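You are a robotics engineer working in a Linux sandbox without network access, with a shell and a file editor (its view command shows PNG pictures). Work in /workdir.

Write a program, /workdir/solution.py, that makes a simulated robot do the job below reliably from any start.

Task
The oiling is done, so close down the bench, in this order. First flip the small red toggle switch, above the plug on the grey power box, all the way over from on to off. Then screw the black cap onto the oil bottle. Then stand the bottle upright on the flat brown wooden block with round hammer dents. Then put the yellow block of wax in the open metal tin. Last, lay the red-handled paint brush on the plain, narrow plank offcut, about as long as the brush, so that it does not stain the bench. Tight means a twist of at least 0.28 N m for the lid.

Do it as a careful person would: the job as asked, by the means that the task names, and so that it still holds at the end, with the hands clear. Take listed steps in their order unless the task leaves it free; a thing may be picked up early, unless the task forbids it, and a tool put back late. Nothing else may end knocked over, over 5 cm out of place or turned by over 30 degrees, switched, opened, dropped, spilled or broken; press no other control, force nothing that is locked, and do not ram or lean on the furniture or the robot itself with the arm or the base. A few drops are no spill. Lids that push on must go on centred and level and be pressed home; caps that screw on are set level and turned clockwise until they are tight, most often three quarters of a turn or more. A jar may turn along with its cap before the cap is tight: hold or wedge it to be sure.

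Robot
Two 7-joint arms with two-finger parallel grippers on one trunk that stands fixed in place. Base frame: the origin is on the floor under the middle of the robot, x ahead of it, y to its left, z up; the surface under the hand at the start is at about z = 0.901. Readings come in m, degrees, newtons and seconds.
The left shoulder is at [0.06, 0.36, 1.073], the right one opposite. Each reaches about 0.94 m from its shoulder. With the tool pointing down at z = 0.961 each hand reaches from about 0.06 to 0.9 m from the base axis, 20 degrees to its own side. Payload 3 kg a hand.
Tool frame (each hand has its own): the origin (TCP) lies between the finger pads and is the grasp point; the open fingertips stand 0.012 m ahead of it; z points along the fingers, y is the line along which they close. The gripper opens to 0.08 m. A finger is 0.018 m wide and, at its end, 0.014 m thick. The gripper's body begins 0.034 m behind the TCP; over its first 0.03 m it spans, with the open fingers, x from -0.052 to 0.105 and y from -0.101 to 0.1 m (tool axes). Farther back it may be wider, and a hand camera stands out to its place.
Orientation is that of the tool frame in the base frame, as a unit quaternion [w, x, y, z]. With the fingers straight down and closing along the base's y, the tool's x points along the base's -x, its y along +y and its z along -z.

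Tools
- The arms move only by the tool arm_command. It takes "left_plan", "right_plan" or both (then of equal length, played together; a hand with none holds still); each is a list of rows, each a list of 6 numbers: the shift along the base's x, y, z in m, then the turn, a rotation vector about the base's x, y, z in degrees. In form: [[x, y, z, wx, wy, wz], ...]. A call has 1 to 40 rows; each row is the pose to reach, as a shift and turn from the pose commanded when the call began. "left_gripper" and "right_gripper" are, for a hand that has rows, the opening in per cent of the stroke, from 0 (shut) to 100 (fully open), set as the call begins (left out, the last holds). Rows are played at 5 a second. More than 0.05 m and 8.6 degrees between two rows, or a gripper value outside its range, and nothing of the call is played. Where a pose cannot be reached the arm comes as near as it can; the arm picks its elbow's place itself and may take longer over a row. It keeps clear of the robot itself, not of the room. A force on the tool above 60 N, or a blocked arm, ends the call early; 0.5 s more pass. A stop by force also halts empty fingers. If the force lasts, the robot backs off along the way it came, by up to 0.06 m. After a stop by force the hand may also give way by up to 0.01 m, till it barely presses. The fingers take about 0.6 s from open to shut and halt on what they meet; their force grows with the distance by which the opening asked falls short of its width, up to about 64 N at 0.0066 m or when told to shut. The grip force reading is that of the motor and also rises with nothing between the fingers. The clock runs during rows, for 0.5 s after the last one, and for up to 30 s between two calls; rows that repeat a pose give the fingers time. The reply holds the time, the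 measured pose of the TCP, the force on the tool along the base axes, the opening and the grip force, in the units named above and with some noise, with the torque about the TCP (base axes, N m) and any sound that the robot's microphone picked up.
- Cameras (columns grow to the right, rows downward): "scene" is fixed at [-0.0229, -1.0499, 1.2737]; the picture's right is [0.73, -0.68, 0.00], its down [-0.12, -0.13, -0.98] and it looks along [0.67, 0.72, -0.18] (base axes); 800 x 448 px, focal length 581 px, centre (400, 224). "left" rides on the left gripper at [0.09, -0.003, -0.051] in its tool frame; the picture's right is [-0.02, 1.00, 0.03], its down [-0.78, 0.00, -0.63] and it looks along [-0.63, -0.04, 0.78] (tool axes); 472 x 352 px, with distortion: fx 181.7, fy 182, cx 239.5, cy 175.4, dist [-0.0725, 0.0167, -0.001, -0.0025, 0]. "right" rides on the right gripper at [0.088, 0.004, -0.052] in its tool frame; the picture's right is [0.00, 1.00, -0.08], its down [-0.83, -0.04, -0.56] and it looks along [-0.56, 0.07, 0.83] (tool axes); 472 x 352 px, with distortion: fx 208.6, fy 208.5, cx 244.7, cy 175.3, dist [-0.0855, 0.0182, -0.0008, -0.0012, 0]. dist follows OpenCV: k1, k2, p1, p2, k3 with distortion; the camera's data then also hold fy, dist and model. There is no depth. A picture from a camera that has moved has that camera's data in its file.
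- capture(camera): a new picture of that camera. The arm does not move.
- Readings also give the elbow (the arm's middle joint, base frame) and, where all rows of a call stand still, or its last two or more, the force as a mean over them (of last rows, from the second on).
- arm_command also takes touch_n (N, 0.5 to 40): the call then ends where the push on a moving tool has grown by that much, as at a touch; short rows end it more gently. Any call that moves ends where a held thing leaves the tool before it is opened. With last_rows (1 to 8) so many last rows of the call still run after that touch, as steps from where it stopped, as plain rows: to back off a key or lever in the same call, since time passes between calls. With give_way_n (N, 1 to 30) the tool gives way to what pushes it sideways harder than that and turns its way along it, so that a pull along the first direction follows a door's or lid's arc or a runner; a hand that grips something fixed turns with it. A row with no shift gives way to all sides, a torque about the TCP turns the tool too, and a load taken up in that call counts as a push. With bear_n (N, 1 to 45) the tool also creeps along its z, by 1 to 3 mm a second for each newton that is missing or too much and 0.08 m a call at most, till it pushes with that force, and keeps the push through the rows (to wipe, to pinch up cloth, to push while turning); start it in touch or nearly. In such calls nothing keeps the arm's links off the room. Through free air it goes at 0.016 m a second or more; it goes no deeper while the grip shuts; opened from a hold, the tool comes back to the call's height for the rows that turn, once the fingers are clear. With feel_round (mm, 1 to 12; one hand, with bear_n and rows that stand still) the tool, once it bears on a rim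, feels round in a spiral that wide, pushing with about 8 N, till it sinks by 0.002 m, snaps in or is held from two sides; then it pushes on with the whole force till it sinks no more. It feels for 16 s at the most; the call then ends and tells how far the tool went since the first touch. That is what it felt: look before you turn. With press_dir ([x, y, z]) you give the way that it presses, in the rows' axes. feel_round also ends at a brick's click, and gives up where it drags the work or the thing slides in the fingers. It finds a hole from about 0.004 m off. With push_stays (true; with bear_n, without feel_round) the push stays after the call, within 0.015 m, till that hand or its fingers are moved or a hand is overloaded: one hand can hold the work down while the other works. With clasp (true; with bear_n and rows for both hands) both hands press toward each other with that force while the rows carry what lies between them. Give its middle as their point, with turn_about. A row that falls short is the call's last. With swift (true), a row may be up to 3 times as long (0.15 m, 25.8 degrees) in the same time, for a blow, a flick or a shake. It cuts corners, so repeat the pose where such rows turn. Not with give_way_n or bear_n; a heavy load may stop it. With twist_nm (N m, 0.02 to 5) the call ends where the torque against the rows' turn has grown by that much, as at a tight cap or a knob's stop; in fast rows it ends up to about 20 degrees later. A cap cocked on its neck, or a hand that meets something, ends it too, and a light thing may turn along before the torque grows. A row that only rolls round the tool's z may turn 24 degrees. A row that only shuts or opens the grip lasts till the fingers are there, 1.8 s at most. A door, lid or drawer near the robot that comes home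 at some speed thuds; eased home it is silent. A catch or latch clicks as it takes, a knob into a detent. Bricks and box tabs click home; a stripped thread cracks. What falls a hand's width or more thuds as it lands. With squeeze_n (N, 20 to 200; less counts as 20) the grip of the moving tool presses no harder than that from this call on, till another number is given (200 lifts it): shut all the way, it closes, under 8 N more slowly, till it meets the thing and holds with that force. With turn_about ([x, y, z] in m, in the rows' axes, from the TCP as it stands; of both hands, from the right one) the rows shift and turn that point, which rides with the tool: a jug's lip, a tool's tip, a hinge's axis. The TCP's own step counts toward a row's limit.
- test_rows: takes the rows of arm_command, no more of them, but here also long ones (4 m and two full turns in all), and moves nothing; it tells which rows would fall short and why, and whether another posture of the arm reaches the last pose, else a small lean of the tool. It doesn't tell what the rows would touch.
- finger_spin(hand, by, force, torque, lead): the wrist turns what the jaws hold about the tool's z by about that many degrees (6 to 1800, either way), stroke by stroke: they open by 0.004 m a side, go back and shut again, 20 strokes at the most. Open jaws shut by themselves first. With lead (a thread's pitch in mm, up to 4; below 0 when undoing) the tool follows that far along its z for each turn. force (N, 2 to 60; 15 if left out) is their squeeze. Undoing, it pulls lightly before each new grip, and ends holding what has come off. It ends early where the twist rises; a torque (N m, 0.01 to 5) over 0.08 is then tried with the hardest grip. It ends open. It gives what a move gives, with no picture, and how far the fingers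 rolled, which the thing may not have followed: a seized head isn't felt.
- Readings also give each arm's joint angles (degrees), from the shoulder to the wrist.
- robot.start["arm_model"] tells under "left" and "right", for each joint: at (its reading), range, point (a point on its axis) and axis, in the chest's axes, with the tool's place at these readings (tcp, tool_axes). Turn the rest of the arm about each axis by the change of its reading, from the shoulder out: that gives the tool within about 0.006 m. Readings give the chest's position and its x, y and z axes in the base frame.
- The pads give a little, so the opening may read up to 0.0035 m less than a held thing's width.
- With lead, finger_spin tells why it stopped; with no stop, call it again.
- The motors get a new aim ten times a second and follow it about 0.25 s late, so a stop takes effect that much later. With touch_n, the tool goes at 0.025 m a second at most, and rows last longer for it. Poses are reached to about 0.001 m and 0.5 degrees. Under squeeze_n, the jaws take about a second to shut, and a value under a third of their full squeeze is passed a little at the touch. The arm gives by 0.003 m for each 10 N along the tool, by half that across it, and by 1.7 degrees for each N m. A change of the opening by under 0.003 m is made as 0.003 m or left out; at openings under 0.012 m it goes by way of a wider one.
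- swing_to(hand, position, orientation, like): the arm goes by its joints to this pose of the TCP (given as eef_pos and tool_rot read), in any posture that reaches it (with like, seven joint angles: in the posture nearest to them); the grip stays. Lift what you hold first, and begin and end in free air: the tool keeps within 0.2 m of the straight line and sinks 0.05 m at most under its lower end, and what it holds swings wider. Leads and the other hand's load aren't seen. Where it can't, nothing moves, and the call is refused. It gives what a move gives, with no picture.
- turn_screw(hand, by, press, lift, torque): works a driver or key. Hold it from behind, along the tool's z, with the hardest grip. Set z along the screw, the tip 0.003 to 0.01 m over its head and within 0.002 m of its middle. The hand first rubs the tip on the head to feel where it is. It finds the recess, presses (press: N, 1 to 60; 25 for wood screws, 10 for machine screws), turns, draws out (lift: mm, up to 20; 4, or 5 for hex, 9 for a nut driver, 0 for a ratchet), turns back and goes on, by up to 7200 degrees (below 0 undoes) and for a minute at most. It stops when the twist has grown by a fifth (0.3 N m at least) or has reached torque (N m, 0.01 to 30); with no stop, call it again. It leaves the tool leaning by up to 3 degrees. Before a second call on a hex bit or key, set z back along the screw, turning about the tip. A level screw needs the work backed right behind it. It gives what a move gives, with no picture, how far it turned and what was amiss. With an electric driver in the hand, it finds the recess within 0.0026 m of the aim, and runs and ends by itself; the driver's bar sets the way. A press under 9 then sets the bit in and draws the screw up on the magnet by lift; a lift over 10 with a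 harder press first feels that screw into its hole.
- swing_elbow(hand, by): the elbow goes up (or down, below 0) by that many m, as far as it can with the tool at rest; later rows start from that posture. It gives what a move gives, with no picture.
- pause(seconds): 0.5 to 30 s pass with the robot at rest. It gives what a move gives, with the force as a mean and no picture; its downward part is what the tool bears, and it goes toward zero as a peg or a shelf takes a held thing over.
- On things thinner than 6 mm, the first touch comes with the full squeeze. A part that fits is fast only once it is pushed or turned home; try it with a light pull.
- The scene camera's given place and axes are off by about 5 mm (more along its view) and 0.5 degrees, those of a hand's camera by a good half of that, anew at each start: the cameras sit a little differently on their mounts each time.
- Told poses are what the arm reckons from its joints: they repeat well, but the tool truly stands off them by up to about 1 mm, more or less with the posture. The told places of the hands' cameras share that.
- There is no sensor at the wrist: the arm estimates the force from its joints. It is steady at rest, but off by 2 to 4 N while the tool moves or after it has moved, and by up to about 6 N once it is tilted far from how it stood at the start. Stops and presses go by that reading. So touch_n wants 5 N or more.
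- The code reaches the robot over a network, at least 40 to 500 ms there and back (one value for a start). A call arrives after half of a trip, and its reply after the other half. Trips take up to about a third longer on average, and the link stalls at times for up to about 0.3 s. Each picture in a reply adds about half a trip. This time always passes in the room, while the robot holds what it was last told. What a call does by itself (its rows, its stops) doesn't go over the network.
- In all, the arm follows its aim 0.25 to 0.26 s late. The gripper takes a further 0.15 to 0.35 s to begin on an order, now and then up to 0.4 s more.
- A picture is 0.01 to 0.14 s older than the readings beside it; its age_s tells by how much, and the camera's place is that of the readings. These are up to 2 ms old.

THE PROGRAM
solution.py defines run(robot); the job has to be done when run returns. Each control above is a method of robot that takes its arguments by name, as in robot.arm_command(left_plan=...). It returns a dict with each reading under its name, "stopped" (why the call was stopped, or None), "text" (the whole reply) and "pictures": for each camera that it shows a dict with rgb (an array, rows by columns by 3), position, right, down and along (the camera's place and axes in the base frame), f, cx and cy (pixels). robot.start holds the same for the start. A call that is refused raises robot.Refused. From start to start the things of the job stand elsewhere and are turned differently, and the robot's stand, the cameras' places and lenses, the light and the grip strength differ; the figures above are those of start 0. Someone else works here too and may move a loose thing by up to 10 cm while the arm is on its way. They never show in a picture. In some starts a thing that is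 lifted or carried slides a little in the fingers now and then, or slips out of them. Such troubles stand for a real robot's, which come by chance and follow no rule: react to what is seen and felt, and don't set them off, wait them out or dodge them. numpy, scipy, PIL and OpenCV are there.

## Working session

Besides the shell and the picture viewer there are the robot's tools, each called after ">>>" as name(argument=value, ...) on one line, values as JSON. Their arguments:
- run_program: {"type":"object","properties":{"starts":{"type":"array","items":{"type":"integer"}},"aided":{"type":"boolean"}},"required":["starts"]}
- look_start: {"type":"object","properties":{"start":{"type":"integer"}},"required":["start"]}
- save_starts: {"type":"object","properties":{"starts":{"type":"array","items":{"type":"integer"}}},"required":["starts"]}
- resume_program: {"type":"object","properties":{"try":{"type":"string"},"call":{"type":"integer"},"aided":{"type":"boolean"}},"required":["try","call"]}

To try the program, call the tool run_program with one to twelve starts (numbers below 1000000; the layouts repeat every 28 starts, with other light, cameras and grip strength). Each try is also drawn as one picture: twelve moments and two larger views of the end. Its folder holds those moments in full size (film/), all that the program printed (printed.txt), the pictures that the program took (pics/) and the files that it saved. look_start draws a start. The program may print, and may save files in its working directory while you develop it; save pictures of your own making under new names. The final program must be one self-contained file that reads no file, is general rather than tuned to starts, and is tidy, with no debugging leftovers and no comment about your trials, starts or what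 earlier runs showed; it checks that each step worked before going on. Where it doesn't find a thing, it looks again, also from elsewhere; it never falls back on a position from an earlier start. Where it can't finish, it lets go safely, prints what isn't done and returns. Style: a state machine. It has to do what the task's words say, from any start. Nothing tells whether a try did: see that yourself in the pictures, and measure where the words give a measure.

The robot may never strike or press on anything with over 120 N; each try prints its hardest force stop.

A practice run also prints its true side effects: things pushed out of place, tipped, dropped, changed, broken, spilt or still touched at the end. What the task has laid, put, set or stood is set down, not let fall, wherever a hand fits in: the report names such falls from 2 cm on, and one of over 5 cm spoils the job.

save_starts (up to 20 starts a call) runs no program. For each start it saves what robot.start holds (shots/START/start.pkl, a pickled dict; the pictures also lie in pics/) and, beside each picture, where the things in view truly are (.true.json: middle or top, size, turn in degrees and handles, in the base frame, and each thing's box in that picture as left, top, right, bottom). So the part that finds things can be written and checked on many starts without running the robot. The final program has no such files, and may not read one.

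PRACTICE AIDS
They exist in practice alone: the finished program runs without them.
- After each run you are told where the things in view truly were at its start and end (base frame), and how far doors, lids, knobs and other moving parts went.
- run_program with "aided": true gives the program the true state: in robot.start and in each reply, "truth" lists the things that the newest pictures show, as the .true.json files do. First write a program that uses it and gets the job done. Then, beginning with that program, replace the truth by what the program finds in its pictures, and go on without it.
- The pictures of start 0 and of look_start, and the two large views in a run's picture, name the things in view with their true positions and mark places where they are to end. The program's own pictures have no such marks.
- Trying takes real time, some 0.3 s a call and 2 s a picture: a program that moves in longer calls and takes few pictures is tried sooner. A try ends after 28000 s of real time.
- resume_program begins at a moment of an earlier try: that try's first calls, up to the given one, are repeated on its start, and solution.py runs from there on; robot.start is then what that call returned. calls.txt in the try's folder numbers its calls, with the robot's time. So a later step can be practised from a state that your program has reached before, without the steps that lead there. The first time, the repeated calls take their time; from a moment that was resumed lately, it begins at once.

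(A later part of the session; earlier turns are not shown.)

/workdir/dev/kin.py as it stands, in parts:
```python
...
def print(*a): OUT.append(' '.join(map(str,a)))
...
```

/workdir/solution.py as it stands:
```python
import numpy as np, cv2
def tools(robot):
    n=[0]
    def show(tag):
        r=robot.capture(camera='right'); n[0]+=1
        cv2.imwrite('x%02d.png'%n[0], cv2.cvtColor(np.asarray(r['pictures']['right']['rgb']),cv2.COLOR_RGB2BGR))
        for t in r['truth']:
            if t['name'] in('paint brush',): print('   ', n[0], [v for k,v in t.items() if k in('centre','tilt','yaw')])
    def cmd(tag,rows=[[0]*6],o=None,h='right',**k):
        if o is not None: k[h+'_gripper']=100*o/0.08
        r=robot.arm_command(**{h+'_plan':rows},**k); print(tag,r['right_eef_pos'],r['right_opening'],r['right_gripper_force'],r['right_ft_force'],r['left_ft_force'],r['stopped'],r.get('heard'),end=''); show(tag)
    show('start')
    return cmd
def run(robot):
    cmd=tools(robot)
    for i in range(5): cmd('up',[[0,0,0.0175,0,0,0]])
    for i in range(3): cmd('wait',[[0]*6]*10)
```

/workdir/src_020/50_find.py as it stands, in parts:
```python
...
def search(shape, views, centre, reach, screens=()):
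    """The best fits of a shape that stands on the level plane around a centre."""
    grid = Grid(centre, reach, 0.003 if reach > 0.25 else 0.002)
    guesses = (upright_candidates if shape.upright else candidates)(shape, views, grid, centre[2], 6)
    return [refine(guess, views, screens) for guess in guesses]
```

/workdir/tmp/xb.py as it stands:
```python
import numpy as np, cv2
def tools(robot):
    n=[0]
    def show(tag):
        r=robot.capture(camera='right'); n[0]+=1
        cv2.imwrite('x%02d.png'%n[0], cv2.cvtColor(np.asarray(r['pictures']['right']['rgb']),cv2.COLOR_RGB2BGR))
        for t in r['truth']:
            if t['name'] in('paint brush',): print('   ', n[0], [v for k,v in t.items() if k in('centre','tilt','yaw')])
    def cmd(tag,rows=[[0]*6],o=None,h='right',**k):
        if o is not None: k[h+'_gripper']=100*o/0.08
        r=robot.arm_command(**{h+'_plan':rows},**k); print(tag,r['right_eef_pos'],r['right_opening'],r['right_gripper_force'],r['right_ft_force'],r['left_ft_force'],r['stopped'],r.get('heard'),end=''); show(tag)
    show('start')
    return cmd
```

>>> resume_program(try="051_start134", call=101, aided=true)

```text
start 134: the program ran to its end; ended at 200 s after 17 calls; force stops 0; side effects: none; picture: runs/054_start134/film.png
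truly, at the start (base frame, m): power switch middle [0.813, -0.656, 1.103], turned to 24.9 degrees (shut -25.0, open 25.0); linseed oil bottle middle [0.564, -0.255, 0.981], turned 175.0 degrees; striking block middle [0.655, -0.128, 0.909], turned -33.0 degrees; beeswax block middle [0.787, -0.342, 0.909], turned 44.0 degrees; open tin middle [0.914, -0.409, 0.928], turned -16.0 degrees; paint brush middle [0.625, -0.555, 0.905], turned -39.0 degrees; wood offcut middle [0.469, -0.043, 0.913], turned 83.0 degrees; lid middle [0.527, -0.433, 0.905], turned -19.0 degrees
truly, at the end (base frame, m): power switch middle [0.813, -0.656, 1.091], turned to -25.0 degrees (shut -25.0, open 25.0); linseed oil bottle middle [0.657, -0.128, 1.005], turned 145.0 degrees; striking block middle [0.655, -0.128, 0.909], turned -33.0 degrees; beeswax block middle [0.921, -0.405, 0.93], turned -144.0 degrees; open tin middle [0.921, -0.405, 0.928], turned -16.0 degrees; paint brush middle [0.626, -0.54, 0.905], turned -40.0 degrees; wood offcut middle [0.469, -0.043, 0.913], turned 83.0 degrees; battery charger middle [0.716, -0.469, 0.924], turned -40.0 degrees; vice jaw middle [0.535, -0.622, 0.83], slid to -0.0 (shut -0.07, open 0.049); battery charger cord middle [0.791, -0.608, 0.917]; vice handle middle [0.534, -0.623, 0.797], turned to -0.0 degrees (shut 0.0, open 360.0); battery charger plug middle [0.812, -0.655, 1.012], turned -130.0 degrees; wood chip middle [0.714, -0.316, 0.899], turned 135.0 degrees; wing nut middle [0.934, -0.536, 0.913], turned -40.0 degrees; oak peg middle [0.753, -0.177, 0.909], turned -133.0 degrees; lid middle [0.657, -0.128, 1.084], turned -149.0 degrees
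truly, parts that move: power switch turns from -25 (shut) to 25 (open) degrees: 24.9 at the start, -25 to 24.9 on the way, -25 at the end; vice jaw slides from -70 (shut) to 49 (open) mm: -0 at the start, -0 to -0 on the way, -0 at the end; vice handle turns from 0 (shut) to 360 (open) degrees: -0 at the start, -0 to -0 on the way, -0 at the end; bolt drawer slides from 0 (shut) to 330 (open) mm: 0 at the start, 0 to 0 on the way, 0 at the end; second timber screw slides from 0 (shut) to 35 (open) mm: 0 at the start, 0 to 0 on the way, 0 at the end
    1 [[0.626, -0.554, 0.905], -41.0, 0]
up [0.5969, -0.5311, 0.932] 0.0225 46.6 [0.4, -1.1, -1.9] [-1.4, 1.7, 0.6] None None    2 [[0.625, -0.554, 0.923], -41.0, 0]
up [0.5969, -0.531, 0.9501] 0.0225 46.1 [-0.5, 0.3, -2.5] [-1.7, 2.0, 0.4] None None    3 [[0.625, -0.554, 0.94], -41.0, 0]
up [0.5968, -0.5312, 0.9678] 0.0108 0.1 [0.8, 0.4, -1.2] [-1.1, 2.0, -0.1] stopped in row 1 (right hand): the held thing left the tool; the commanded pose is now the measured one None    4 [[0.626, -0.54, 0.905], -40.0, 0]
up [0.5966, -0.5308, 0.9847] 0.0007 0.0 [0.4, 1.5, -0.4] [-0.6, 1.6, 0.2] None None    5 [[0.626, -0.54, 0.905], -40.0, 0]
up [0.597, -0.5309, 1.0026] 0.0007 0.1 [-0.9, -0.8, -0.2] [-0.8, 1.2, 0.4] None None    6 [[0.626, -0.54, 0.905], -40.0, 0]
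wait [0.5968, -0.5307, 1.0025] 0.0007 0.1 [0.1, -0.5, -0.3] [-1.0, 1.3, 0.4] None None    7 [[0.626, -0.54, 0.905], -40.0, 0]
wait [0.5969, -0.5307, 1.0026] 0.0007 0.0 [0.0, -0.7, -0.3] [-1.1, 1.4, 0.3] None None    8 [[0.626, -0.54, 0.905], -40.0, 0]
wait [0.5968, -0.5307, 1.0026] 0.0007 0.1 [0.1, -0.6, -0.3] [-1.1, 1.3, 0.5] None None    9 [[0.626, -0.54, 0.905], -40.0, 0]
```

```bash
cd /workdir && sed -n 104,133p src/40_shapes.py; cat tmp/xb.py - > solution.py <<'EOF'
def run(robot):
    cmd=tools(robot)
    cmd('open',o=0.045)
    cmd('mv',[[0,0,0.02,0,0,0],[0,0,0.04,0,0,0]])
    c,s=np.cos(np.radians(-40)),np.sin(np.radians(-40))
    cmd('mv',[[d*c,d*s,z,0,0,0] for d,z in((0.03,0),(0.06,0),(0.085,0),(0.085,0),(0.085,0),(0.085,-0.02),(0.085,-0.036),(0.085,-0.04))],o=0.072)
    cmd('close',o=0,squeeze_n=50)
    for i in range(5): cmd('up',[[0,0,0.0175,0,0,0]])
    for i in range(2): cmd('wait',[[0]*6]*10)
EOF
```

```text
def brush_shape():
    z = BRUSH_SIZE[2] / 2 + 0.001
    side = [(-0.112, 0.005), (-0.102, 0.0135), (-0.081, 0.015), (-0.038, 0.0095),
            (-0.021, 0.013), (0.014, 0.025), (0.106, 0.025)]
    corners = [(x, y, z) for x, y in side] + [(x, -y, z) for x, y in side[::-1]]
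    outline = [polyline(corners + corners[:1])]
    outline += [segment((x, -0.022, 0.016), (x, 0.022, 0.016)) for x in (0.014, 0.054)]
    handle = lattice((-0.09, -0.07, -0.05, -0.03, -0.01, 0.005), (-0.005, 0.005), [z])
    head = lattice((0.03, 0.07, 0.095), (-0.012, 0.012), [z])
    return Shape(np.vstack(outline), [("red", handle), ("grey", head)], z,
                 [(-0.06, 0, 0.017, (0.05, 0.015)), (0.05, 0, 0.017, (0.06, 0.026))], 360)


def charger_shape():
    rails = polyline([(-0.055, -0.030, 0.054), (0.067, -0.030, 0.054),
                      (0.067, 0.058, 0.054), (-0.055, 0.058, 0.054)])
    top = lattice((-0.04, 0), (-0.055, 0, 0.03), [0.054])
    return Shape(box_outline(np.array([0.146, 0.146, 0.042])),
                 [("green", rails[:, :3]), ("not green", top), ("grey", top)], 0.054,
                 [(-0.003, 0, 0.054, (0.079, 0.076))], 360)


def beam_shape():
    """The end of the timber that lies along the bench, with its mortise; x runs along it."""
    top = 0.12
    end = [(0.3, -0.07, top), (0, -0.07, top), (0, 0.07, top), (0.3, 0.07, top)]
    mortise = [(0.044, -0.019, top), (0.044, 0.019, top), (0.136, 0.019, top), (0.136, -0.019, top)]
    return Shape(np.vstack([polyline(end), polyline(mortise + mortise[:1])]),
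```

>>> resume_program(try="051_start134", call=101, aided=true)

```text
start 134: the program ran to its end; ended at 205 s after 23 calls; force stops 0; side effects: none; picture: runs/055_start134/film.png
truly, at the start (base frame, m): power switch middle [0.813, -0.656, 1.103], turned to 24.9 degrees (shut -25.0, open 25.0); linseed oil bottle middle [0.564, -0.255, 0.981], turned 175.0 degrees; striking block middle [0.655, -0.128, 0.909], turned -33.0 degrees; beeswax block middle [0.787, -0.342, 0.909], turned 44.0 degrees; open tin middle [0.914, -0.409, 0.928], turned -16.0 degrees; paint brush middle [0.625, -0.555, 0.905], turned -39.0 degrees; wood offcut middle [0.469, -0.043, 0.913], turned 83.0 degrees; lid middle [0.527, -0.433, 0.905], turned -19.0 degrees
truly, at the end (base frame, m): power switch middle [0.813, -0.656, 1.091], turned to -25.0 degrees (shut -25.0, open 25.0); linseed oil bottle middle [0.657, -0.128, 1.005], turned 145.0 degrees; striking block middle [0.655, -0.128, 0.909], turned -33.0 degrees; beeswax block middle [0.921, -0.405, 0.93], turned -144.0 degrees; open tin middle [0.921, -0.405, 0.928], turned -16.0 degrees; paint brush middle [0.634, -0.54, 0.905], turned -41.0 degrees; wood offcut middle [0.469, -0.043, 0.913], turned 83.0 degrees; battery charger middle [0.72, -0.471, 0.924], turned -39.0 degrees; battery charger plug middle [0.812, -0.655, 1.012], turned -130.0 degrees; battery charger cord middle [0.795, -0.609, 0.917]; vice jaw middle [0.535, -0.622, 0.83], slid to -0.0 (shut -0.07, open 0.049); vice handle middle [0.534, -0.623, 0.797], turned to -0.0 degrees (shut 0.0, open 360.0); wing nut middle [0.934, -0.536, 0.913], turned -40.0 degrees; wood chip middle [0.714, -0.316, 0.899], turned 135.0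 degrees; oak peg middle [0.753, -0.177, 0.909], turned -133.0 degrees; cotton rag middle [1.075, -0.689, 0.948], its own corners [[0.911, -0.726, 0.948], [1.066, -0.853, 0.948], [1.23, -0.654, 0.948], [1.075, -0.527, 0.949]], 100% lying open
truly, parts that move: power switch turns from -25 (shut) to 25 (open) degrees: 24.9 at the start, -25 to 24.9 on the way, -25 at the end; vice jaw slides from -70 (shut) to 49 (open) mm: -0 at the start, -0 to -0 on the way, -0 at the end; vice handle turns from 0 (shut) to 360 (open) degrees: -0 at the start, -0 to -0 on the way, -0 at the end
    1 [[0.626, -0.554, 0.905], -41.0, 0]
open [0.5973, -0.5312, 0.9154] 0.0444 0.0 [0.5, 0.5, -0.2] [-2.1, 1.4, 0.8] None None    2 [[0.626, -0.554, 0.905], -41.0, 0]
mv [0.5969, -0.5306, 0.9549] 0.0444 0.0 [1.2, 0.0, -0.7] [-2.4, 1.5, 0.6] None None    3 [[0.626, -0.554, 0.905], -41.0, 0]
mv [0.6631, -0.5871, 0.9422] 0.072 3.1 [-12.5, 4.6, 45.4] [-1.7, 0.3, 0.8] None None    4 [[0.626, -0.554, 0.905], -41.0, 0]
close [0.6637, -0.5871, 0.9263] 0.0 21.1 [0.0, -0.3, 20.3] [-1.5, 0.9, 0.2] None None    5 [[0.635, -0.54, 0.907], -41.0, 10]
up [0.662, -0.5856, 0.9322] 0.0 21.6 [0.1, 0.1, -0.5] [-2.1, 1.2, -0.1] None None    6 [[0.634, -0.54, 0.905], -41.0, 0]
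up [0.662, -0.5861, 0.9501] 0.0 21.2 [-0.1, 0.5, -1.1] [-1.9, 1.0, -0.3] None None    7 [[0.634, -0.54, 0.905], -41.0, 0]
up [0.6622, -0.5859, 0.9672] 0.0 21.0 [0.2, 0.4, 0.7] [-1.7, 0.5, -0.1] None None    8 [[0.634, -0.54, 0.905], -41.0, 0]
up [0.662, -0.5859, 0.9852] 0.0 20.9 [-0.4, 1.3, -0.7] [-1.6, 0.4, 0.0] None None    9 [[0.634, -0.54, 0.905], -41.0, 0]
up [0.6617, -0.586, 1.0022] 0.0 21.5 [-1.6, 0.3, -0.8] [-1.7, 0.9, 0.0] None None    10 [[0.634, -0.54, 0.905], -41.0, 0]
wait [0.6618, -0.5861, 1.0027] 0.0 21.7 [-1.1, -0.2, -1.4] [-1.5, 0.7, 0.0] None None    11 [[0.634, -0.54, 0.905], -41.0, 0]
wait [0.6619, -0.5861, 1.0027] 0.0 21.1 [-1.2, -0.5, -1.5] [-1.5, 0.8, 0.0] None None    12 [[0.634, -0.54, 0.905], -41.0, 0]
```

```bash
cd /workdir && cat tmp/xb.py - > solution.py <<'EOF'
def run(robot):
    cmd=tools(robot)
    cmd('open',o=0.045)
    c,s=np.cos(np.radians(-40)),np.sin(np.radians(-40))
    cmd('mv',[[d*c,d*s,z,0,0,0] for d,z in((0,0.004),(-0.02,0.004),(-0.04,0.004),(-0.04,0))])
    cmd('close',o=0,squeeze_n=30)
    for i in range(6): cmd('up',[[0,0,0.014,0,0,0]]*6)
EOF
```

```text
(no output)
```

>>> resume_program(try="051_start134", call=101, aided=true)

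```text
start 134: the program ran to its end; ended at 202 s after 19 calls; force stops 0; side effects: none; picture: runs/056_start134/film.png
truly, at the start (base frame, m): power switch middle [0.813, -0.656, 1.103], turned to 24.9 degrees (shut -25.0, open 25.0); linseed oil bottle middle [0.564, -0.255, 0.981], turned 175.0 degrees; striking block middle [0.655, -0.128, 0.909], turned -33.0 degrees; beeswax block middle [0.787, -0.342, 0.909], turned 44.0 degrees; open tin middle [0.914, -0.409, 0.928], turned -16.0 degrees; paint brush middle [0.625, -0.555, 0.905], turned -39.0 degrees; wood offcut middle [0.469, -0.043, 0.913], turned 83.0 degrees; lid middle [0.527, -0.433, 0.905], turned -19.0 degrees
truly, at the end (base frame, m): power switch middle [0.813, -0.656, 1.091], turned to -25.0 degrees (shut -25.0, open 25.0); linseed oil bottle middle [0.657, -0.128, 1.005], turned 145.0 degrees; striking block middle [0.655, -0.128, 0.909], turned -33.0 degrees; beeswax block middle [0.921, -0.405, 0.93], turned -144.0 degrees; open tin middle [0.921, -0.405, 0.928], turned -16.0 degrees; paint brush middle [0.626, -0.551, 0.905], turned -40.0 degrees; wood offcut middle [0.469, -0.043, 0.913], turned 83.0 degrees; battery charger middle [0.716, -0.469, 0.924], turned -40.0 degrees; vice jaw middle [0.535, -0.622, 0.83], slid to -0.0 (shut -0.07, open 0.049); vice handle middle [0.534, -0.623, 0.797], turned to -0.0 degrees (shut 0.0, open 360.0); wood chip middle [0.714, -0.316, 0.899], turned 135.0 degrees; battery charger cord middle [0.791, -0.608, 0.917]; battery charger plug middle [0.812, -0.655, 1.012], turned -130.0 degrees; wing nut middle [0.934, -0.536, 0.913], turned -40.0 degrees; oak peg middle [0.753, -0.177, 0.909], turned -133.0 degrees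; lid middle [0.657, -0.128, 1.084], turned -149.0 degrees
truly, parts that move: power switch turns from -25 (shut) to 25 (open) degrees: 24.9 at the start, -25 to 24.9 on the way, -25 at the end; vice jaw slides from -70 (shut) to 49 (open) mm: -0 at the start, -0 to -0 on the way, -0 at the end; vice handle turns from 0 (shut) to 360 (open) degrees: -0 at the start, -0 to -0 on the way, -0 at the end
    1 [[0.626, -0.554, 0.905], -41.0, 0]
open [0.5973, -0.5312, 0.9154] 0.0444 0.0 [0.5, 0.5, -0.2] [-2.1, 1.4, 0.8] None None    2 [[0.626, -0.554, 0.905], -41.0, 0]
mv [0.5663, -0.5055, 0.9155] 0.0444 0.1 [0.2, 1.2, 1.2] [-2.2, 1.3, 0.6] None None    3 [[0.626, -0.554, 0.905], -41.0, 0]
close [0.5662, -0.5057, 0.9154] 0.0306 27.5 [-1.0, -0.5, -1.1] [-2.2, 1.4, 0.6] None None    4 [[0.626, -0.554, 0.905], -41.0, 0]
up [0.566, -0.5058, 0.929] 0.0258 0.0 [0.6, -0.9, -0.5] [-1.5, 1.2, 0.6] stopped in row 5 (right hand): the held thing left the tool; the commanded pose is now the measured one None    5 [[0.626, -0.551, 0.905], -40.0, 0]
up [0.5657, -0.5058, 0.9432] 0.0 14.9 [1.7, 1.6, -0.3] [-1.4, 1.0, 0.5] None None    6 [[0.626, -0.551, 0.905], -40.0, 0]
up [0.5656, -0.5058, 0.9565] 0.0 15.1 [0.2, -0.1, -1.1] [-1.6, 1.2, 0.6] None None    7 [[0.626, -0.551, 0.905], -40.0, 0]
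up [0.5659, -0.5065, 0.9711] 0.0 14.7 [-0.7, 0.9, -0.6] [-1.6, 1.1, 0.6] None None    8 [[0.626, -0.551, 0.905], -40.0, 0]
up [0.5659, -0.5062, 0.985] 0.0 14.2 [-1.6, 0.5, -1.9] [-1.5, 1.0, 0.4] None None    9 [[0.626, -0.551, 0.905], -40.0, 0]
up [0.5659, -0.5061, 0.999] 0.0 15.1 [-0.1, 1.4, -0.4] [-1.5, 0.9, 0.5] None None    10 [[0.626, -0.551, 0.905], -40.0, 0]
```

```bash
cd /workdir && cat > dev/gh.py <<'EOF'
import re,glob,sys
for pat in sys.argv[1:]:
  out=[]
  for f in sorted(glob.glob('/workdir/runs/%s*/log.txt'%pat)):
    L=open(f).read().split('\n'); z=None; name=None
    for i,l in enumerate(L):
        m=re.search(r'locate (\w+) True \[\s*\S+\s+\S+\s+([\d.]+)',l)
        if m: name,z=m.group(1),float(m.group(2))
        if 'grip<seize' in l and name=='brush' and 'squeeze' in l:
            m=re.search(r' p\S+?,\S+?,(\S+) o(\S+)',l); sl=any('slipped' in x for x in L[i:i+12])
            out.append('%s:%.1f/%s%s%s'%(re.search(r'start(\d+)',f).group(1),float(m.group(1))-z,m.group(2),'T'*('STOP' in L[i-1]),' SLIP'*sl))
  print(pat,' '.join(out))
EOF
python dev/gh.py 018 019 020 025 026 037 038 051; grep -n BRUSH_SIZE src/40*
```

```text
018 17:14.8/30.2 SLIP 17:14.7/22.7 18:18.3/22.6T 18:17.4/22.9 19:14.1/30.4 2:16.7/30.0 20:19.0/22.6T 22:16.0/30.4 24:14.7/30.4 SLIP 24:14.6/30.4 25:18.3/23.1 27:14.2/30.0 36:14.8/23.3 SLIP 36:14.6/23.3 4:16.0/30.2 49:15.7/30.2 49:15.7/30.2
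019 28:15.6/30.3 29:15.3/30.3 31:15.2/30.4 33:17.5/23.0 34:16.5/30.1 35:17.6/23.2 37:17.8/22.6 45:14.7/29.9 46:15.7/30.2 52:15.6/30.4 64:14.7/22.7 77:16.0/30.2
020 100:14.9/30.2 101:15.2/30.2 102:18.3/23.1T 103:14.3/30.2 104:17.8/22.4 105:16.7/30.1 106:17.3/23.1 107:17.2/22.7 108:14.7/30.2 109:17.5/22.5 110:14.7/30.1 111:14.7/30.2
025 16:18.3/22.7 17:20.1/22.7T 18:16.6/22.6 19:18.1/23.2 20:17.6/22.6 22:17.8/22.7
026 
037 14:22.7/0.0 14:22.4/0.0 14:17.2/22.6 25:19.2/23.1T 5:19.1/23.4T 6:17.6/23.0
038 112:18.5/22.6T 113:18.9/22.7T 114:16.5/23.4T 115:11.6/30.4T 117:17.0/23.0T 118:18.3/23.1T 119:17.4/22.4T 120:10.9/25.4T 121:20.4/22.4T 126:18.1/22.9T
051 116:19.2/23.0T 122:13.2/30.3T 123:18.9/22.6T 124:11.9/30.2T 125:18.7/22.8T SLIP 125:13.0/22.5T 127:17.1/22.7T 128:17.2/23.5T SLIP 129:18.9/22.3T 130:18.7/22.9T 132:18.9/22.8T 134:17.9/22.5T SLIP 134:12.2/30.1T
14:BRUSH_SIZE = np.array([0.220, 0.051, 0.017])
107:    z = BRUSH_SIZE[2] / 2 + 0.001
```

```bash
cd /workdir && cat tmp/xb.py - > solution.py <<'EOF'
from scipy.spatial.transform import Rotation
def run(robot):
    cmd=tools(robot)
    cmd('open',o=0.045)
    z=Rotation.from_quat(robot.start['right_tool_rot'],scalar_first=True).as_matrix()[:,2]; w=np.degrees(np.cross(z,[0,0,-1])); print(w)
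    c,s=np.cos(np.radians(-40)),np.sin(np.radians(-40))
    cmd('mv',[[d*c,d*s,z,*(k*w).tolist()] for d,z,k in((0,0.004,0),(-0.02,0.004,0),(-0.04,0.004,0),(-0.04,0.004,.5),(-0.04,0.004,1),(-0.04,-0.005,1))])
    cmd('close',o=0,squeeze_n=50)
    for i in range(6): cmd('up',[[0,0,0.014,0,0,0]]*6)
EOF
```

```text
(no output)
```

>>> resume_program(try="051_start134", call=101, aided=true)

```text
start 134: the program ran to its end; ended at 202 s after 19 calls; force stops 0; side effects: none; picture: runs/057_start134/film.png
truly, at the start (base frame, m): power switch middle [0.813, -0.656, 1.103], turned to 24.9 degrees (shut -25.0, open 25.0); linseed oil bottle middle [0.564, -0.255, 0.981], turned 175.0 degrees; striking block middle [0.655, -0.128, 0.909], turned -33.0 degrees; beeswax block middle [0.787, -0.342, 0.909], turned 44.0 degrees; open tin middle [0.914, -0.409, 0.928], turned -16.0 degrees; paint brush middle [0.625, -0.555, 0.905], turned -39.0 degrees; wood offcut middle [0.469, -0.043, 0.913], turned 83.0 degrees; lid middle [0.527, -0.433, 0.905], turned -19.0 degrees
truly, at the end (base frame, m): power switch middle [0.813, -0.656, 1.091], turned to -25.0 degrees (shut -25.0, open 25.0); linseed oil bottle middle [0.657, -0.128, 1.005], turned 145.0 degrees; striking block middle [0.655, -0.128, 0.909], turned -33.0 degrees; beeswax block middle [0.921, -0.405, 0.93], turned -144.0 degrees; open tin middle [0.921, -0.405, 0.928], turned -16.0 degrees; paint brush middle [0.623, -0.552, 0.905], turned -39.0 degrees; wood offcut middle [0.469, -0.043, 0.913], turned 83.0 degrees; battery charger middle [0.716, -0.469, 0.924], turned -40.0 degrees; vice jaw middle [0.535, -0.622, 0.83], slid to -0.0 (shut -0.07, open 0.049); vice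 handle middle [0.534, -0.623, 0.797], turned to -0.0 degrees (shut 0.0, open 360.0); wood chip middle [0.714, -0.316, 0.899], turned 135.0 degrees; battery charger cord middle [0.791, -0.608, 0.917]; battery charger plug middle [0.812, -0.655, 1.012], turned -130.0 degrees; wing nut middle [0.934, -0.536, 0.913], turned -40.0 degrees; oak peg middle [0.753, -0.177, 0.909], turned -133.0 degrees; lid middle [0.657, -0.128, 1.084], turned -149.0 degrees
truly, parts that move: power switch turns from -25 (shut) to 25 (open) degrees: 24.9 at the start, -25 to 24.9 on the way, -25 at the end; vice jaw slides from -70 (shut) to 49 (open) mm: -0 at the start, -0 to -0 on the way, -0 at the end; vice handle turns from 0 (shut) to 360 (open) degrees: -0 at the start, -0 to -0 on the way, -0 at the end
    1 [[0.626, -0.554, 0.905], -41.0, 0]
open [0.5973, -0.5312, 0.9154] 0.0444 0.0 [0.5, 0.5, -0.2] [-2.1, 1.4, 0.8] None None    2 [[0.626, -0.554, 0.905], -41.0, 0]
[-7.96182841  6.17189602  0.        ]
mv [0.5664, -0.5051, 0.9104] 0.0444 0.1 [0.6, -0.8, -0.6] [-1.9, 1.4, 0.1] None None    3 [[0.626, -0.554, 0.905], -41.0, 0]
close [0.5663, -0.5052, 0.9103] 0.0301 46.3 [0.5, -0.8, -0.8] [-1.7, 1.3, 0.1] None None    4 [[0.625, -0.555, 0.905], -40.0, 0]
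up [0.5663, -0.5053, 0.9238] 0.0301 46.2 [0.3, -0.8, -2.4] [-1.2, 1.2, 0.1] None None    5 [[0.625, -0.555, 0.919], -40.0, 0]
up [0.5665, -0.5059, 0.9385] 0.0184 0.0 [-0.7, -0.3, -1.8] [-0.7, 0.7, 0.3] stopped in row 4 (right hand): the held thing left the tool; the commanded pose is now the measured one None    6 [[0.623, -0.552, 0.905], -39.0, 0]
up [0.5664, -0.5061, 0.9524] 0.0 0.1 [0.2, -0.5, -1.0] [-0.9, 1.1, 0.1] None None    7 [[0.623, -0.552, 0.905], -39.0, 0]
up [0.5664, -0.5062, 0.9669] 0.0 0.0 [-1.0, 1.7, -1.5] [-0.9, 1.0, 0.4] None None    8 [[0.623, -0.552, 0.905], -39.0, 0]
up [0.5666, -0.506, 0.98] 0.0 0.2 [-1.1, 1.2, -2.2] [-1.0, 1.0, 0.3] None None    9 [[0.623, -0.552, 0.905], -39.0, 0]
up [0.5667, -0.5062, 0.9943] 0.0 0.1 [-0.6, 1.9, -1.7] [-1.0, 1.1, 0.4] None None    10 [[0.623, -0.552, 0.905], -39.0, 0]
```

```bash
cd /workdir && wc -l src/*.py && cat dev/b.sh && cat src/80_handling.py
```

```text
  103 src/10_geometry.py
  147 src/20_arm.py
  193 src/30_views.py
  172 src/40_shapes.py
  183 src/50_find.py
  301 src/60_hand.py
  123 src/70_bench.py
  366 src/80_handling.py
  306 src/90_job.py
 1894 total
#!/bin/bash
# usage: dev/b.sh [extra dev file]  -> traced solution.py ; dev/b.sh final -> clean
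cd /workdir
if [ "$1" = final ]; then cat src/*.py > solution.py; else cat src/*.py dev/trace.py $1 > solution.py; fi
python -c "import ast;ast.parse(open('/workdir/solution.py').read())"
# ------------------------------------------------------------------- grasps and resting places

CAP_SEAT = 0.1585           # height of the cap's lower rim when it sits loose on the neck
LAST_GAP = 0.004            # places are planned this high; the rest of the way is felt
PRESS_DEPTH = 0.008         # aiming this much too low presses with about 15 N


def pinch(point, axes, width, cost):
    """The grasp that has the ends of the pads on a point."""
    return Grasp(np.array(point) - 0.008 * axes[:, 2], axes, width, cost)


def cap_grasps(cap):
    return [pinch([0, 0, 0.007], tool_axes(0), 2 * CAP_RADIUS, 0)]


def slanting_grasps(thing):
    """Any way to get a small thing out of a tight spot."""
    (_, _, top, half), = thing.shape.solids
    return [pinch([0, 0, top - depth], tool_axes(yaw, tilt, roll), 2 * radius,
                  abs(tilt) / 40 + abs(roll) / 10 - 200 * (depth - 0.008))
            for (yaw, radius), depth, tilt, roll in itertools.product(
                zip((0, 90), half[::-1]), (0.008, 0.004), (0, 8, 15, -25, -40, -55), (0, 10, -10))]


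def bottle_grasps(bottle, tilts=(0, 20, 40, 60)):
    return [Grasp((CAPPED_HEIGHT - 0.004) * UP, tool_axes(0, tilt), 2 * CAP_RADIUS, tilt / 40)
            for tilt in tilts]


def wax_grasps(wax):
    """Near the end that will be uppermost in the tin, with the hand leaning that way."""
    (_, _, top, half), = wax.shape.solids
    return [pinch([half[0] - 0.014, 0, top - depth], tool_axes(yaw, tilt), 2 * half[1],
                  cost + abs(tilt) / 100)
            for (depth, cost), (yaw, tilt) in itertools.product(
                ((0.01, 0), (0.004, 1)), ((0, 0), (0, -12), (0, -25), (0, -40), (180, 0), (180, 12)))]


def brush_grasps(brush):
    """By the handle, as near the head as there is room for."""
    return [Grasp(np.array([x, 0, 0.0145 + 0.0003 * abs(roll) + 0.0001 * abs(tilt)]),
                  tool_axes(yaw, tilt, roll), width, cost + yaw / 120 + abs(tilt) / 40 + abs(roll) / 10)
            for (x, width, cost), yaw, (tilt, roll) in itertools.product(
                ((-0.038, 0.022, 0), (-0.078, 0.03, 1)), (0, 180),
                ((0, 0), (0, 10), (0, -10), (-25, 0), (15, 0)))]


@dataclass
class Place:
    """A thing where it is to be let go; `lead` points to where it is let down from."""
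    thing: Thing
    lead: np.ndarray
    cost: float = 0.0


def on_the_neck(cap, bottle):
    seated = replace(cap, position=bottle.point(CAP_SEAT * UP), axes=np.eye(3))
    return [Place(twin, 0.04 * UP) for twin in seated.twins()]


def on_the_block(bottle, block):
    standing = replace(bottle, position=block.point(BLOCK_SIZE * UP) + LAST_GAP * UP, axes=np.eye(3))
    return [Place(twin, 0.03 * UP) for twin in standing.twins()]


def in_the_tin(wax, tin):
    """It is too tight a fit to go in level: one end first, to the wall, as low as the fingers get."""
    (_, _, top, _), = wax.shape.solids
    places = []
    for pitch, roll, yaw, gap in itertools.product((55, 65), (0, 12, -12), range(0, 360, 10),
                                                   np.arange(0.004, 0.04, 0.006)):
        axes = rot(yaw * UP) @ rot([0, -pitch, 0]) @ rot([roll, 0, 0])
        foot = tin.point((TIN_FLOOR + gap) * UP) - at_height(axes[:, 2] * top / 2, 0) - 0.004 * towards(yaw)
        foot[2] -= (wax.shape.outline[:, :3] @ axes[2]).min()
        places.append(Place(replace(wax, position=foot, axes=axes), 0.07 * UP + 0.012 * towards(yaw),
                            110 * gap + (pitch - 55 + abs(roll)) / 15))
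    return places


def on_the_offcut(thing, offcut, along=0.0):
    turns = (0, 180) if thing.shape is SHAPES["brush"] else range(0, 360, 15)
    return [Place(replace(thing, position=offcut.point([along, 0, OFFCUT_SIZE[2]]) + gaps * LAST_GAP * UP,
                          axes=offcut.axes @ rot(turn * UP)), 0.06 * UP, 2 * (gaps - 1))
            for turn in turns for gaps in (1, 3)]


@dataclass
class Errand:
    """A thing to be taken to another, and how it may be held and set down."""
    thing: str
    goal: str
    grasps: callable
    places: callable
    squeeze: float
    deeper: float = 0.0     # how far under the planned grasp the fingers feel for the bench
    slack: float = 0.012    # how much the fingers open to let go
    beyond: float = 0.016   # how far under the planned place it is felt for
    early: float = 0.008    # how far over it a touch still counts as arriving


CAP = Errand("cap", "bottle", cap_grasps, on_the_neck, 40)
BOTTLE = Errand("bottle", "block", bottle_grasps, on_the_block, 200)
WAX = Errand("wax", "tin", wax_grasps, in_the_tin, 30, slack=0.003, beyond=0.0, early=0.02)
BRUSH = Errand("brush", "offcut", brush_grasps, on_the_offcut, 50, deeper=0.009)


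# ---------------------------------------------------------------------------------- handling

PICK_HOVER = 0.07
DETOUR_COST = 1.2
DRAG = 0.03
# Further looks at a thing: aside, back and up.
SIDESTEPS = ((0, 0, 0), (0.09, 0, 0.03), (-0.09, 0, 0.03), (0, 0.08, 0.05), (0, 0, 0.13), (0.12, 0.04, 0.13))


class Handling:
    """Going places, looking at things, picking them up and setting them down."""

    def __init__(self, bench):
        self.bench, self.hands = bench, bench.hands
        self.fumbled = None

    @property
    def carrier(self):
        return next((hand for hand in self.hands if hand.load), None)

    def try_travel(self, reaches, make_room=True):
        """Go to where the approach begins, for the best of the reaches that has a free way."""
        heights = self.bench.height + np.array([0, 0.11, 0.17, 0.235, 0.30, 0.37])
        for planner in (Hand.way_by_rows, Hand.way_by_swing, Hand.way_by_rows):
            for reach in reaches[:8]:
                hand = reach.hand
                if make_room and not hand.other.load:
                    self.park(hand.other)
                way = planner(hand, reach, self.bench.solids() + self.bench.clutter, heights)
                if way and hand.go(way, None if hand.load else reach.opening):
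                    return reach
                if way and planner is Hand.way_by_rows:
                    break
        return None

    def travel(self, reaches):
        """The same, but an empty hand with no way from where it is sets out afresh."""
        reach = self.try_travel(reaches)
        if not reach and reaches and not reaches[0].hand.load and self.park(reaches[0].hand):
            reach = self.try_travel(reaches)
        if not reach:
            raise Setback("there is no free way to the work")
        return reach

    def park(self, hand):
        """Go aside, where the shoulder can untwist on the spot; returns whether the hand is there."""
        spot = hand.model.shoulder + 0.535 * towards(-55 * hand.model.mirror) + 0.265 * UP
        if norm(hand.pose[0] - spot) > 0.02:
            reaches = hand.feasible([Reach(spot, FINGERS_DOWN, np.zeros(3))], [], [], FULL_OPENING)
            if not self.try_travel(reaches, make_room=False):
                return False
            turn, _, twist, *rest = hand.joints
            if abs(twist) > 60:
                hand.swing(spot, FINGERS_DOWN, np.array([wrap(turn + twist), 0, 0, *rest]))
        return True

    def inspect(self, hand, name):
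        """Find a thing under the hand; if it is hidden or seems moved, from other sides too."""
        (position, axes), bench, views = hand.pose, self.bench, []
        outward = axes[:, 1] * np.copysign(1, axes[:, 1] @ bench.things["power box"].axes @ [1, 1, 0])
        ways = np.array([outward, np.cross(UP, axes[:, 1]), UP])
        for sidestep in SIDESTEPS:
            if any(sidestep):
                spot = Reach(*hand.model.drawn_in(position + sidestep @ ways, axes), np.zeros(3))
                if not self.try_travel(hand.feasible([spot], bench.solids(), bench.clutter, hand.opening)):
                    continue
            views.append(bench.snap(hand))
            if hand.load:
                self.follow_slide(hand, views[-1])
                views[-1].hide(hand.held)
            if bench.locate(name, views):
                return
        raise Setback(f"the {name} is not where it was")

    @staticmethod
    def follow_slide(hand, view):
        """Update the grasp from how the load sits between the fingers."""
        if hand.load.origin.shape.period:
            seen = refine(hand.held, [view], shifts=(0, 2), turns=(1,))
            if seen.score > seen.shape.least:
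                hand.load.grasp = hand.load.grasp.between(seen, hand.pose)

    def home_in(self, name, plan):
        """Travel and look in turn until the thing is seen where it was expected."""
        reach = self.travel(plan())
        for _ in range(4):
            expected = self.bench.things[name].position
            self.inspect(reach.hand, name)
            reach = self.travel(plan())
            if norm(self.bench.things[name].position - expected) < 0.008:
                return reach
        raise Setback(f"the {name} does not stay put")

    def picks(self, hand, name, grasp):
        reaches = [Reach(*grasp.tool_pose(twin), PICK_HOVER * UP) for twin in self.bench.things[name].twins()]
        options = []
        for slack, cost in ((0.022, 0), (0.014, 0.5), (0.009, 2)):
            found = hand.feasible(reaches, self.bench.solids(name), self.bench.clutter,
                                  min(grasp.width + slack, FULL_OPENING))
            options += [replace(reach, cost=reach.cost + cost) for reach in found]
        return cheapest_first(options)

    def drops(self, hand, errand, grasp):
        places = errand.places(self.bench.things[errand.thing], self.bench.things[errand.goal])
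        reaches = [Reach(*grasp.tool_pose(place.thing), place.lead, place.cost) for place in places]
        return hand.feasible(reaches, self.bench.solids(errand.thing), self.bench.clutter,
                             grasp.width + errand.slack)

    def choose_grasp(self, errand):
        """The cost, the hand and the grasp that suit both ends of an errand best."""
        best = np.inf, None, None
        grasps = cheapest_first(errand.grasps(self.bench.things[errand.thing]))
        for grasp, hand in itertools.product(grasps, self.hands):
            picks = self.picks(hand, errand.thing, grasp) if grasp.cost < best[0] else []
            if picks and grasp.cost + picks[0].cost < best[0]:
                for drop in self.drops(hand, errand, grasp)[:1]:
                    if grasp.cost + picks[0].cost + drop.cost < best[0]:
                        best = grasp.cost + picks[0].cost + drop.cost, hand, grasp
        return best

    def pick_up(self, errand):
        """Take the errand's thing in a hand, first getting it into the open if need be."""
        name = errand.thing
        _, hand, grasp = self.choose_grasp(errand)
        tightness = self.picks(hand, name, grasp)[0].cost if hand else np.inf
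        if tightness > DETOUR_COST and name in ("cap", "wax") and name != self.fumbled:
            detour = self.detour(errand)
            cost, first_hand, first_grasp = self.choose_grasp(detour)
            if cost + DETOUR_COST < tightness:
                self.seize(first_hand, detour, first_grasp)
                self.set_down(detour)
                _, hand, grasp = self.choose_grasp(errand)
        if name != "bottle" and (name == self.fumbled or not hand):
            self.drag_free(name)
            _, hand, grasp = self.choose_grasp(errand)
        if not hand:
            raise Setback(f"no hand can take the {name} to the {errand.goal}")
        self.seize(hand, errand, grasp)

    def drag_free(self, name):
        """Press the shut fingers on a thing and draw it to where there is more room."""
        bench, solids = self.bench, self.bench.solids(name)

        def presses():
            spot = bench.things[name].solids()[0].top + LAST_GAP * UP
            turns = [tool_axes(yaw, tilt) for yaw in range(0, 360, 15) for tilt in (0, 15, -30)]
            reaches = [Reach(spot - FINGERTIP * axes[:, 2], axes, PICK_HOVER * UP, 2 * abs(axes[2, 0]))
                       for axes in turns]
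            return cheapest_first(reach for hand in self.hands
                                  for reach in hand.feasible(reaches, solids, bench.clutter, 0))

        self.fumbled = None
        reach = self.home_in(name, presses)
        hand, thing = reach.hand, bench.things[name]
        way = max((DRAG * towards(angle) for angle in range(0, 360, 15)),
                  key=lambda way: min(solid.distance(thing.solids()[0].top + way) for solid in solids))
        if hand.feel(reach.position, beyond=0.012):
            position, axes = hand.pose
            hand.play([(position - 0.004 * UP + share * way, axes) for share in np.linspace(0, 1, 8)])
            thing.position = thing.position + way / 2
        hand.check(hand.shift(PICK_HOVER * UP))
        self.inspect(hand, name)

    def turn_over(self, errand):
        """Let the other hand take the load from the opposite side and lay it down."""
        giver, bench = self.carrier, self.bench
        taker, load = giver.other, giver.load
        (_, _, top, _), = load.origin.shape.solids
        wide = load.grasp.width + 0.022
        meeting, facing = at_height(MIDWAY, bench.height + 0.36), tool_axes(90 * giver.model.mirror, 90)
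        self.travel(giver.feasible([Reach(meeting, facing @ rot(roll * UP), np.zeros(3))
                                    for roll in range(0, 360, 45)], bench.solids(), bench.clutter, wide))
        position, axes = giver.pose
        reaches = [Reach(position + (2 * load.grasp.position[2] - top) * axes[:, 2],
                         axes @ FINGERS_DOWN @ rot(roll * UP), 0.06 * axes[:, 2]) for roll in (-90, 90)]
        reach = self.travel(taker.feasible(reaches, bench.solids(), bench.clutter, wide))
        taker.check(taker.move(reach.position, step=0.01))
        taker.grip(0, squeeze_n=errand.squeeze)
        if abs(taker.opening - load.grasp.width) < 0.009:
            giver.load, taker.load = None, load
        empty = self.carrier.other
        empty.grip(wide)
        empty.check(empty.shift(-0.08 * empty.pose[1][:, 2], step=0.02))
        if empty is taker:
            raise Setback(f"the second hand did not get hold of the {load.name}")
        self.put_back(taker)

    def detour(self, errand):
        """The errand of laying the thing on the half of the offcut that is far from the bottle."""
        offcut, bottle = self.bench.things["offcut"], self.bench.things["bottle"]
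        along = np.copysign(0.05, (offcut.position - bottle.position) @ offcut.axes[:, 0])
        places = partial(on_the_offcut, along=along)
        return Errand(errand.thing, "offcut", slanting_grasps, places, errand.squeeze)

    def seize(self, hand, errand, grasp):
        name = errand.thing
        reach = self.home_in(name, lambda: self.picks(hand, name, grasp))
        self.fumbled = name
        if hand.feel(reach.position, errand.deeper) and hand.pose[0][2] > reach.position[2] + 0.004:
            hand.move(*reach.hover)
            raise Setback(f"the fingers met something over the {name}")
        self.bench.handled.add(name)
        hand.grip(0, squeeze_n=errand.squeeze)
        if abs(hand.opening - grasp.width) > 0.009:
            hand.grip(max(reach.opening, hand.opening + 0.005))
            hand.move(*reach.hover)
            raise Setback(f"the fingers did not close on the {name}")
        thing = min(self.bench.things[name].twins(),
                    key=lambda twin: np.linalg.norm(grasp.tool_pose(twin)[1] - reach.axes))
        hand.load, self.fumbled = Load(name, thing, grasp.between(thing, hand.pose)), None
        hand.check(hand.move(*reach.hover, step=0.02))

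    def carry(self, errand):
        """Take the load over its goal; returns the reach at which it rests there."""
        hand = self.carrier
        return self.home_in(errand.goal, lambda: self.drops(hand, errand, hand.load.grasp))

    def set_down(self, errand):
        hand = self.carrier
        reach = self.carry(errand)
        touched = hand.feel(reach.position, errand.beyond)
        if hand.pose[0][2] > reach.position[2] + errand.early or (errand.beyond and not touched):
            raise Setback(f"the {errand.thing} does not come to rest at the {errand.goal}")
        self.let_go(hand, errand.slack, reach.lead)

    def let_go(self, hand, slack, lead):
        name, held = hand.load.name, hand.held
        hand.grip(hand.opening + slack + 0.002)
        if name == "bottle" and not any(self.sinks_past_cap(hand, twist) for twist in (0, 24, -24, 24)):
            hand.grip(0, squeeze_n=BOTTLE.squeeze)
            raise Setback("the bottle's cap clings to a finger")
        self.bench.things[name], hand.load = replace(held, axes=rot(held.yaw * UP)), None
        hand.shift(lead, step=0.015)

    @staticmethod
    def sinks_past_cap(hand, twist):
        """Open fingers that can sink are free of the cap; a twist loosens it if it clings to a pad."""
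        level = hand.pose[0][2]
        hand.command([[0, 0, -PRESS_DEPTH, 0, 0, -twist * third / 3] for third in (0, 0, 0, 1, 2, 3, 2, 1, 0)])
        sunk = level - hand.pose[0][2]
        hand.command([[0, 0, PRESS_DEPTH, 0, 0, 0]])
        return sunk > PRESS_DEPTH / 2

    def put_back(self, hand):
        """Set the load down where it was taken from or, with no way there, on a bare spot."""
        bench, load = self.bench, hand.load
        room = norm(load.origin.shape.outline[:, :2]).max() + 0.015
        slack = BOTTLE.slack if load.name == "bottle" else 0.005
        for spot in [load.origin.position, *bench.bare_spots(room)[:12]]:
            place = replace(load.origin, position=spot + LAST_GAP * UP)
            reaches = [Reach(*load.grasp.tool_pose(twin), 0.05 * UP) for twin in place.twins()]
            reaches = hand.feasible(reaches, bench.solids(), bench.clutter, hand.opening + slack)
            reach = self.try_travel(reaches)
            if reach and hand.feel(reach.position, beyond=0.045):
                self.let_go(hand, slack, reach.lead)
                return
        raise Setback(f"there is nowhere to put the {load.name} down")
```

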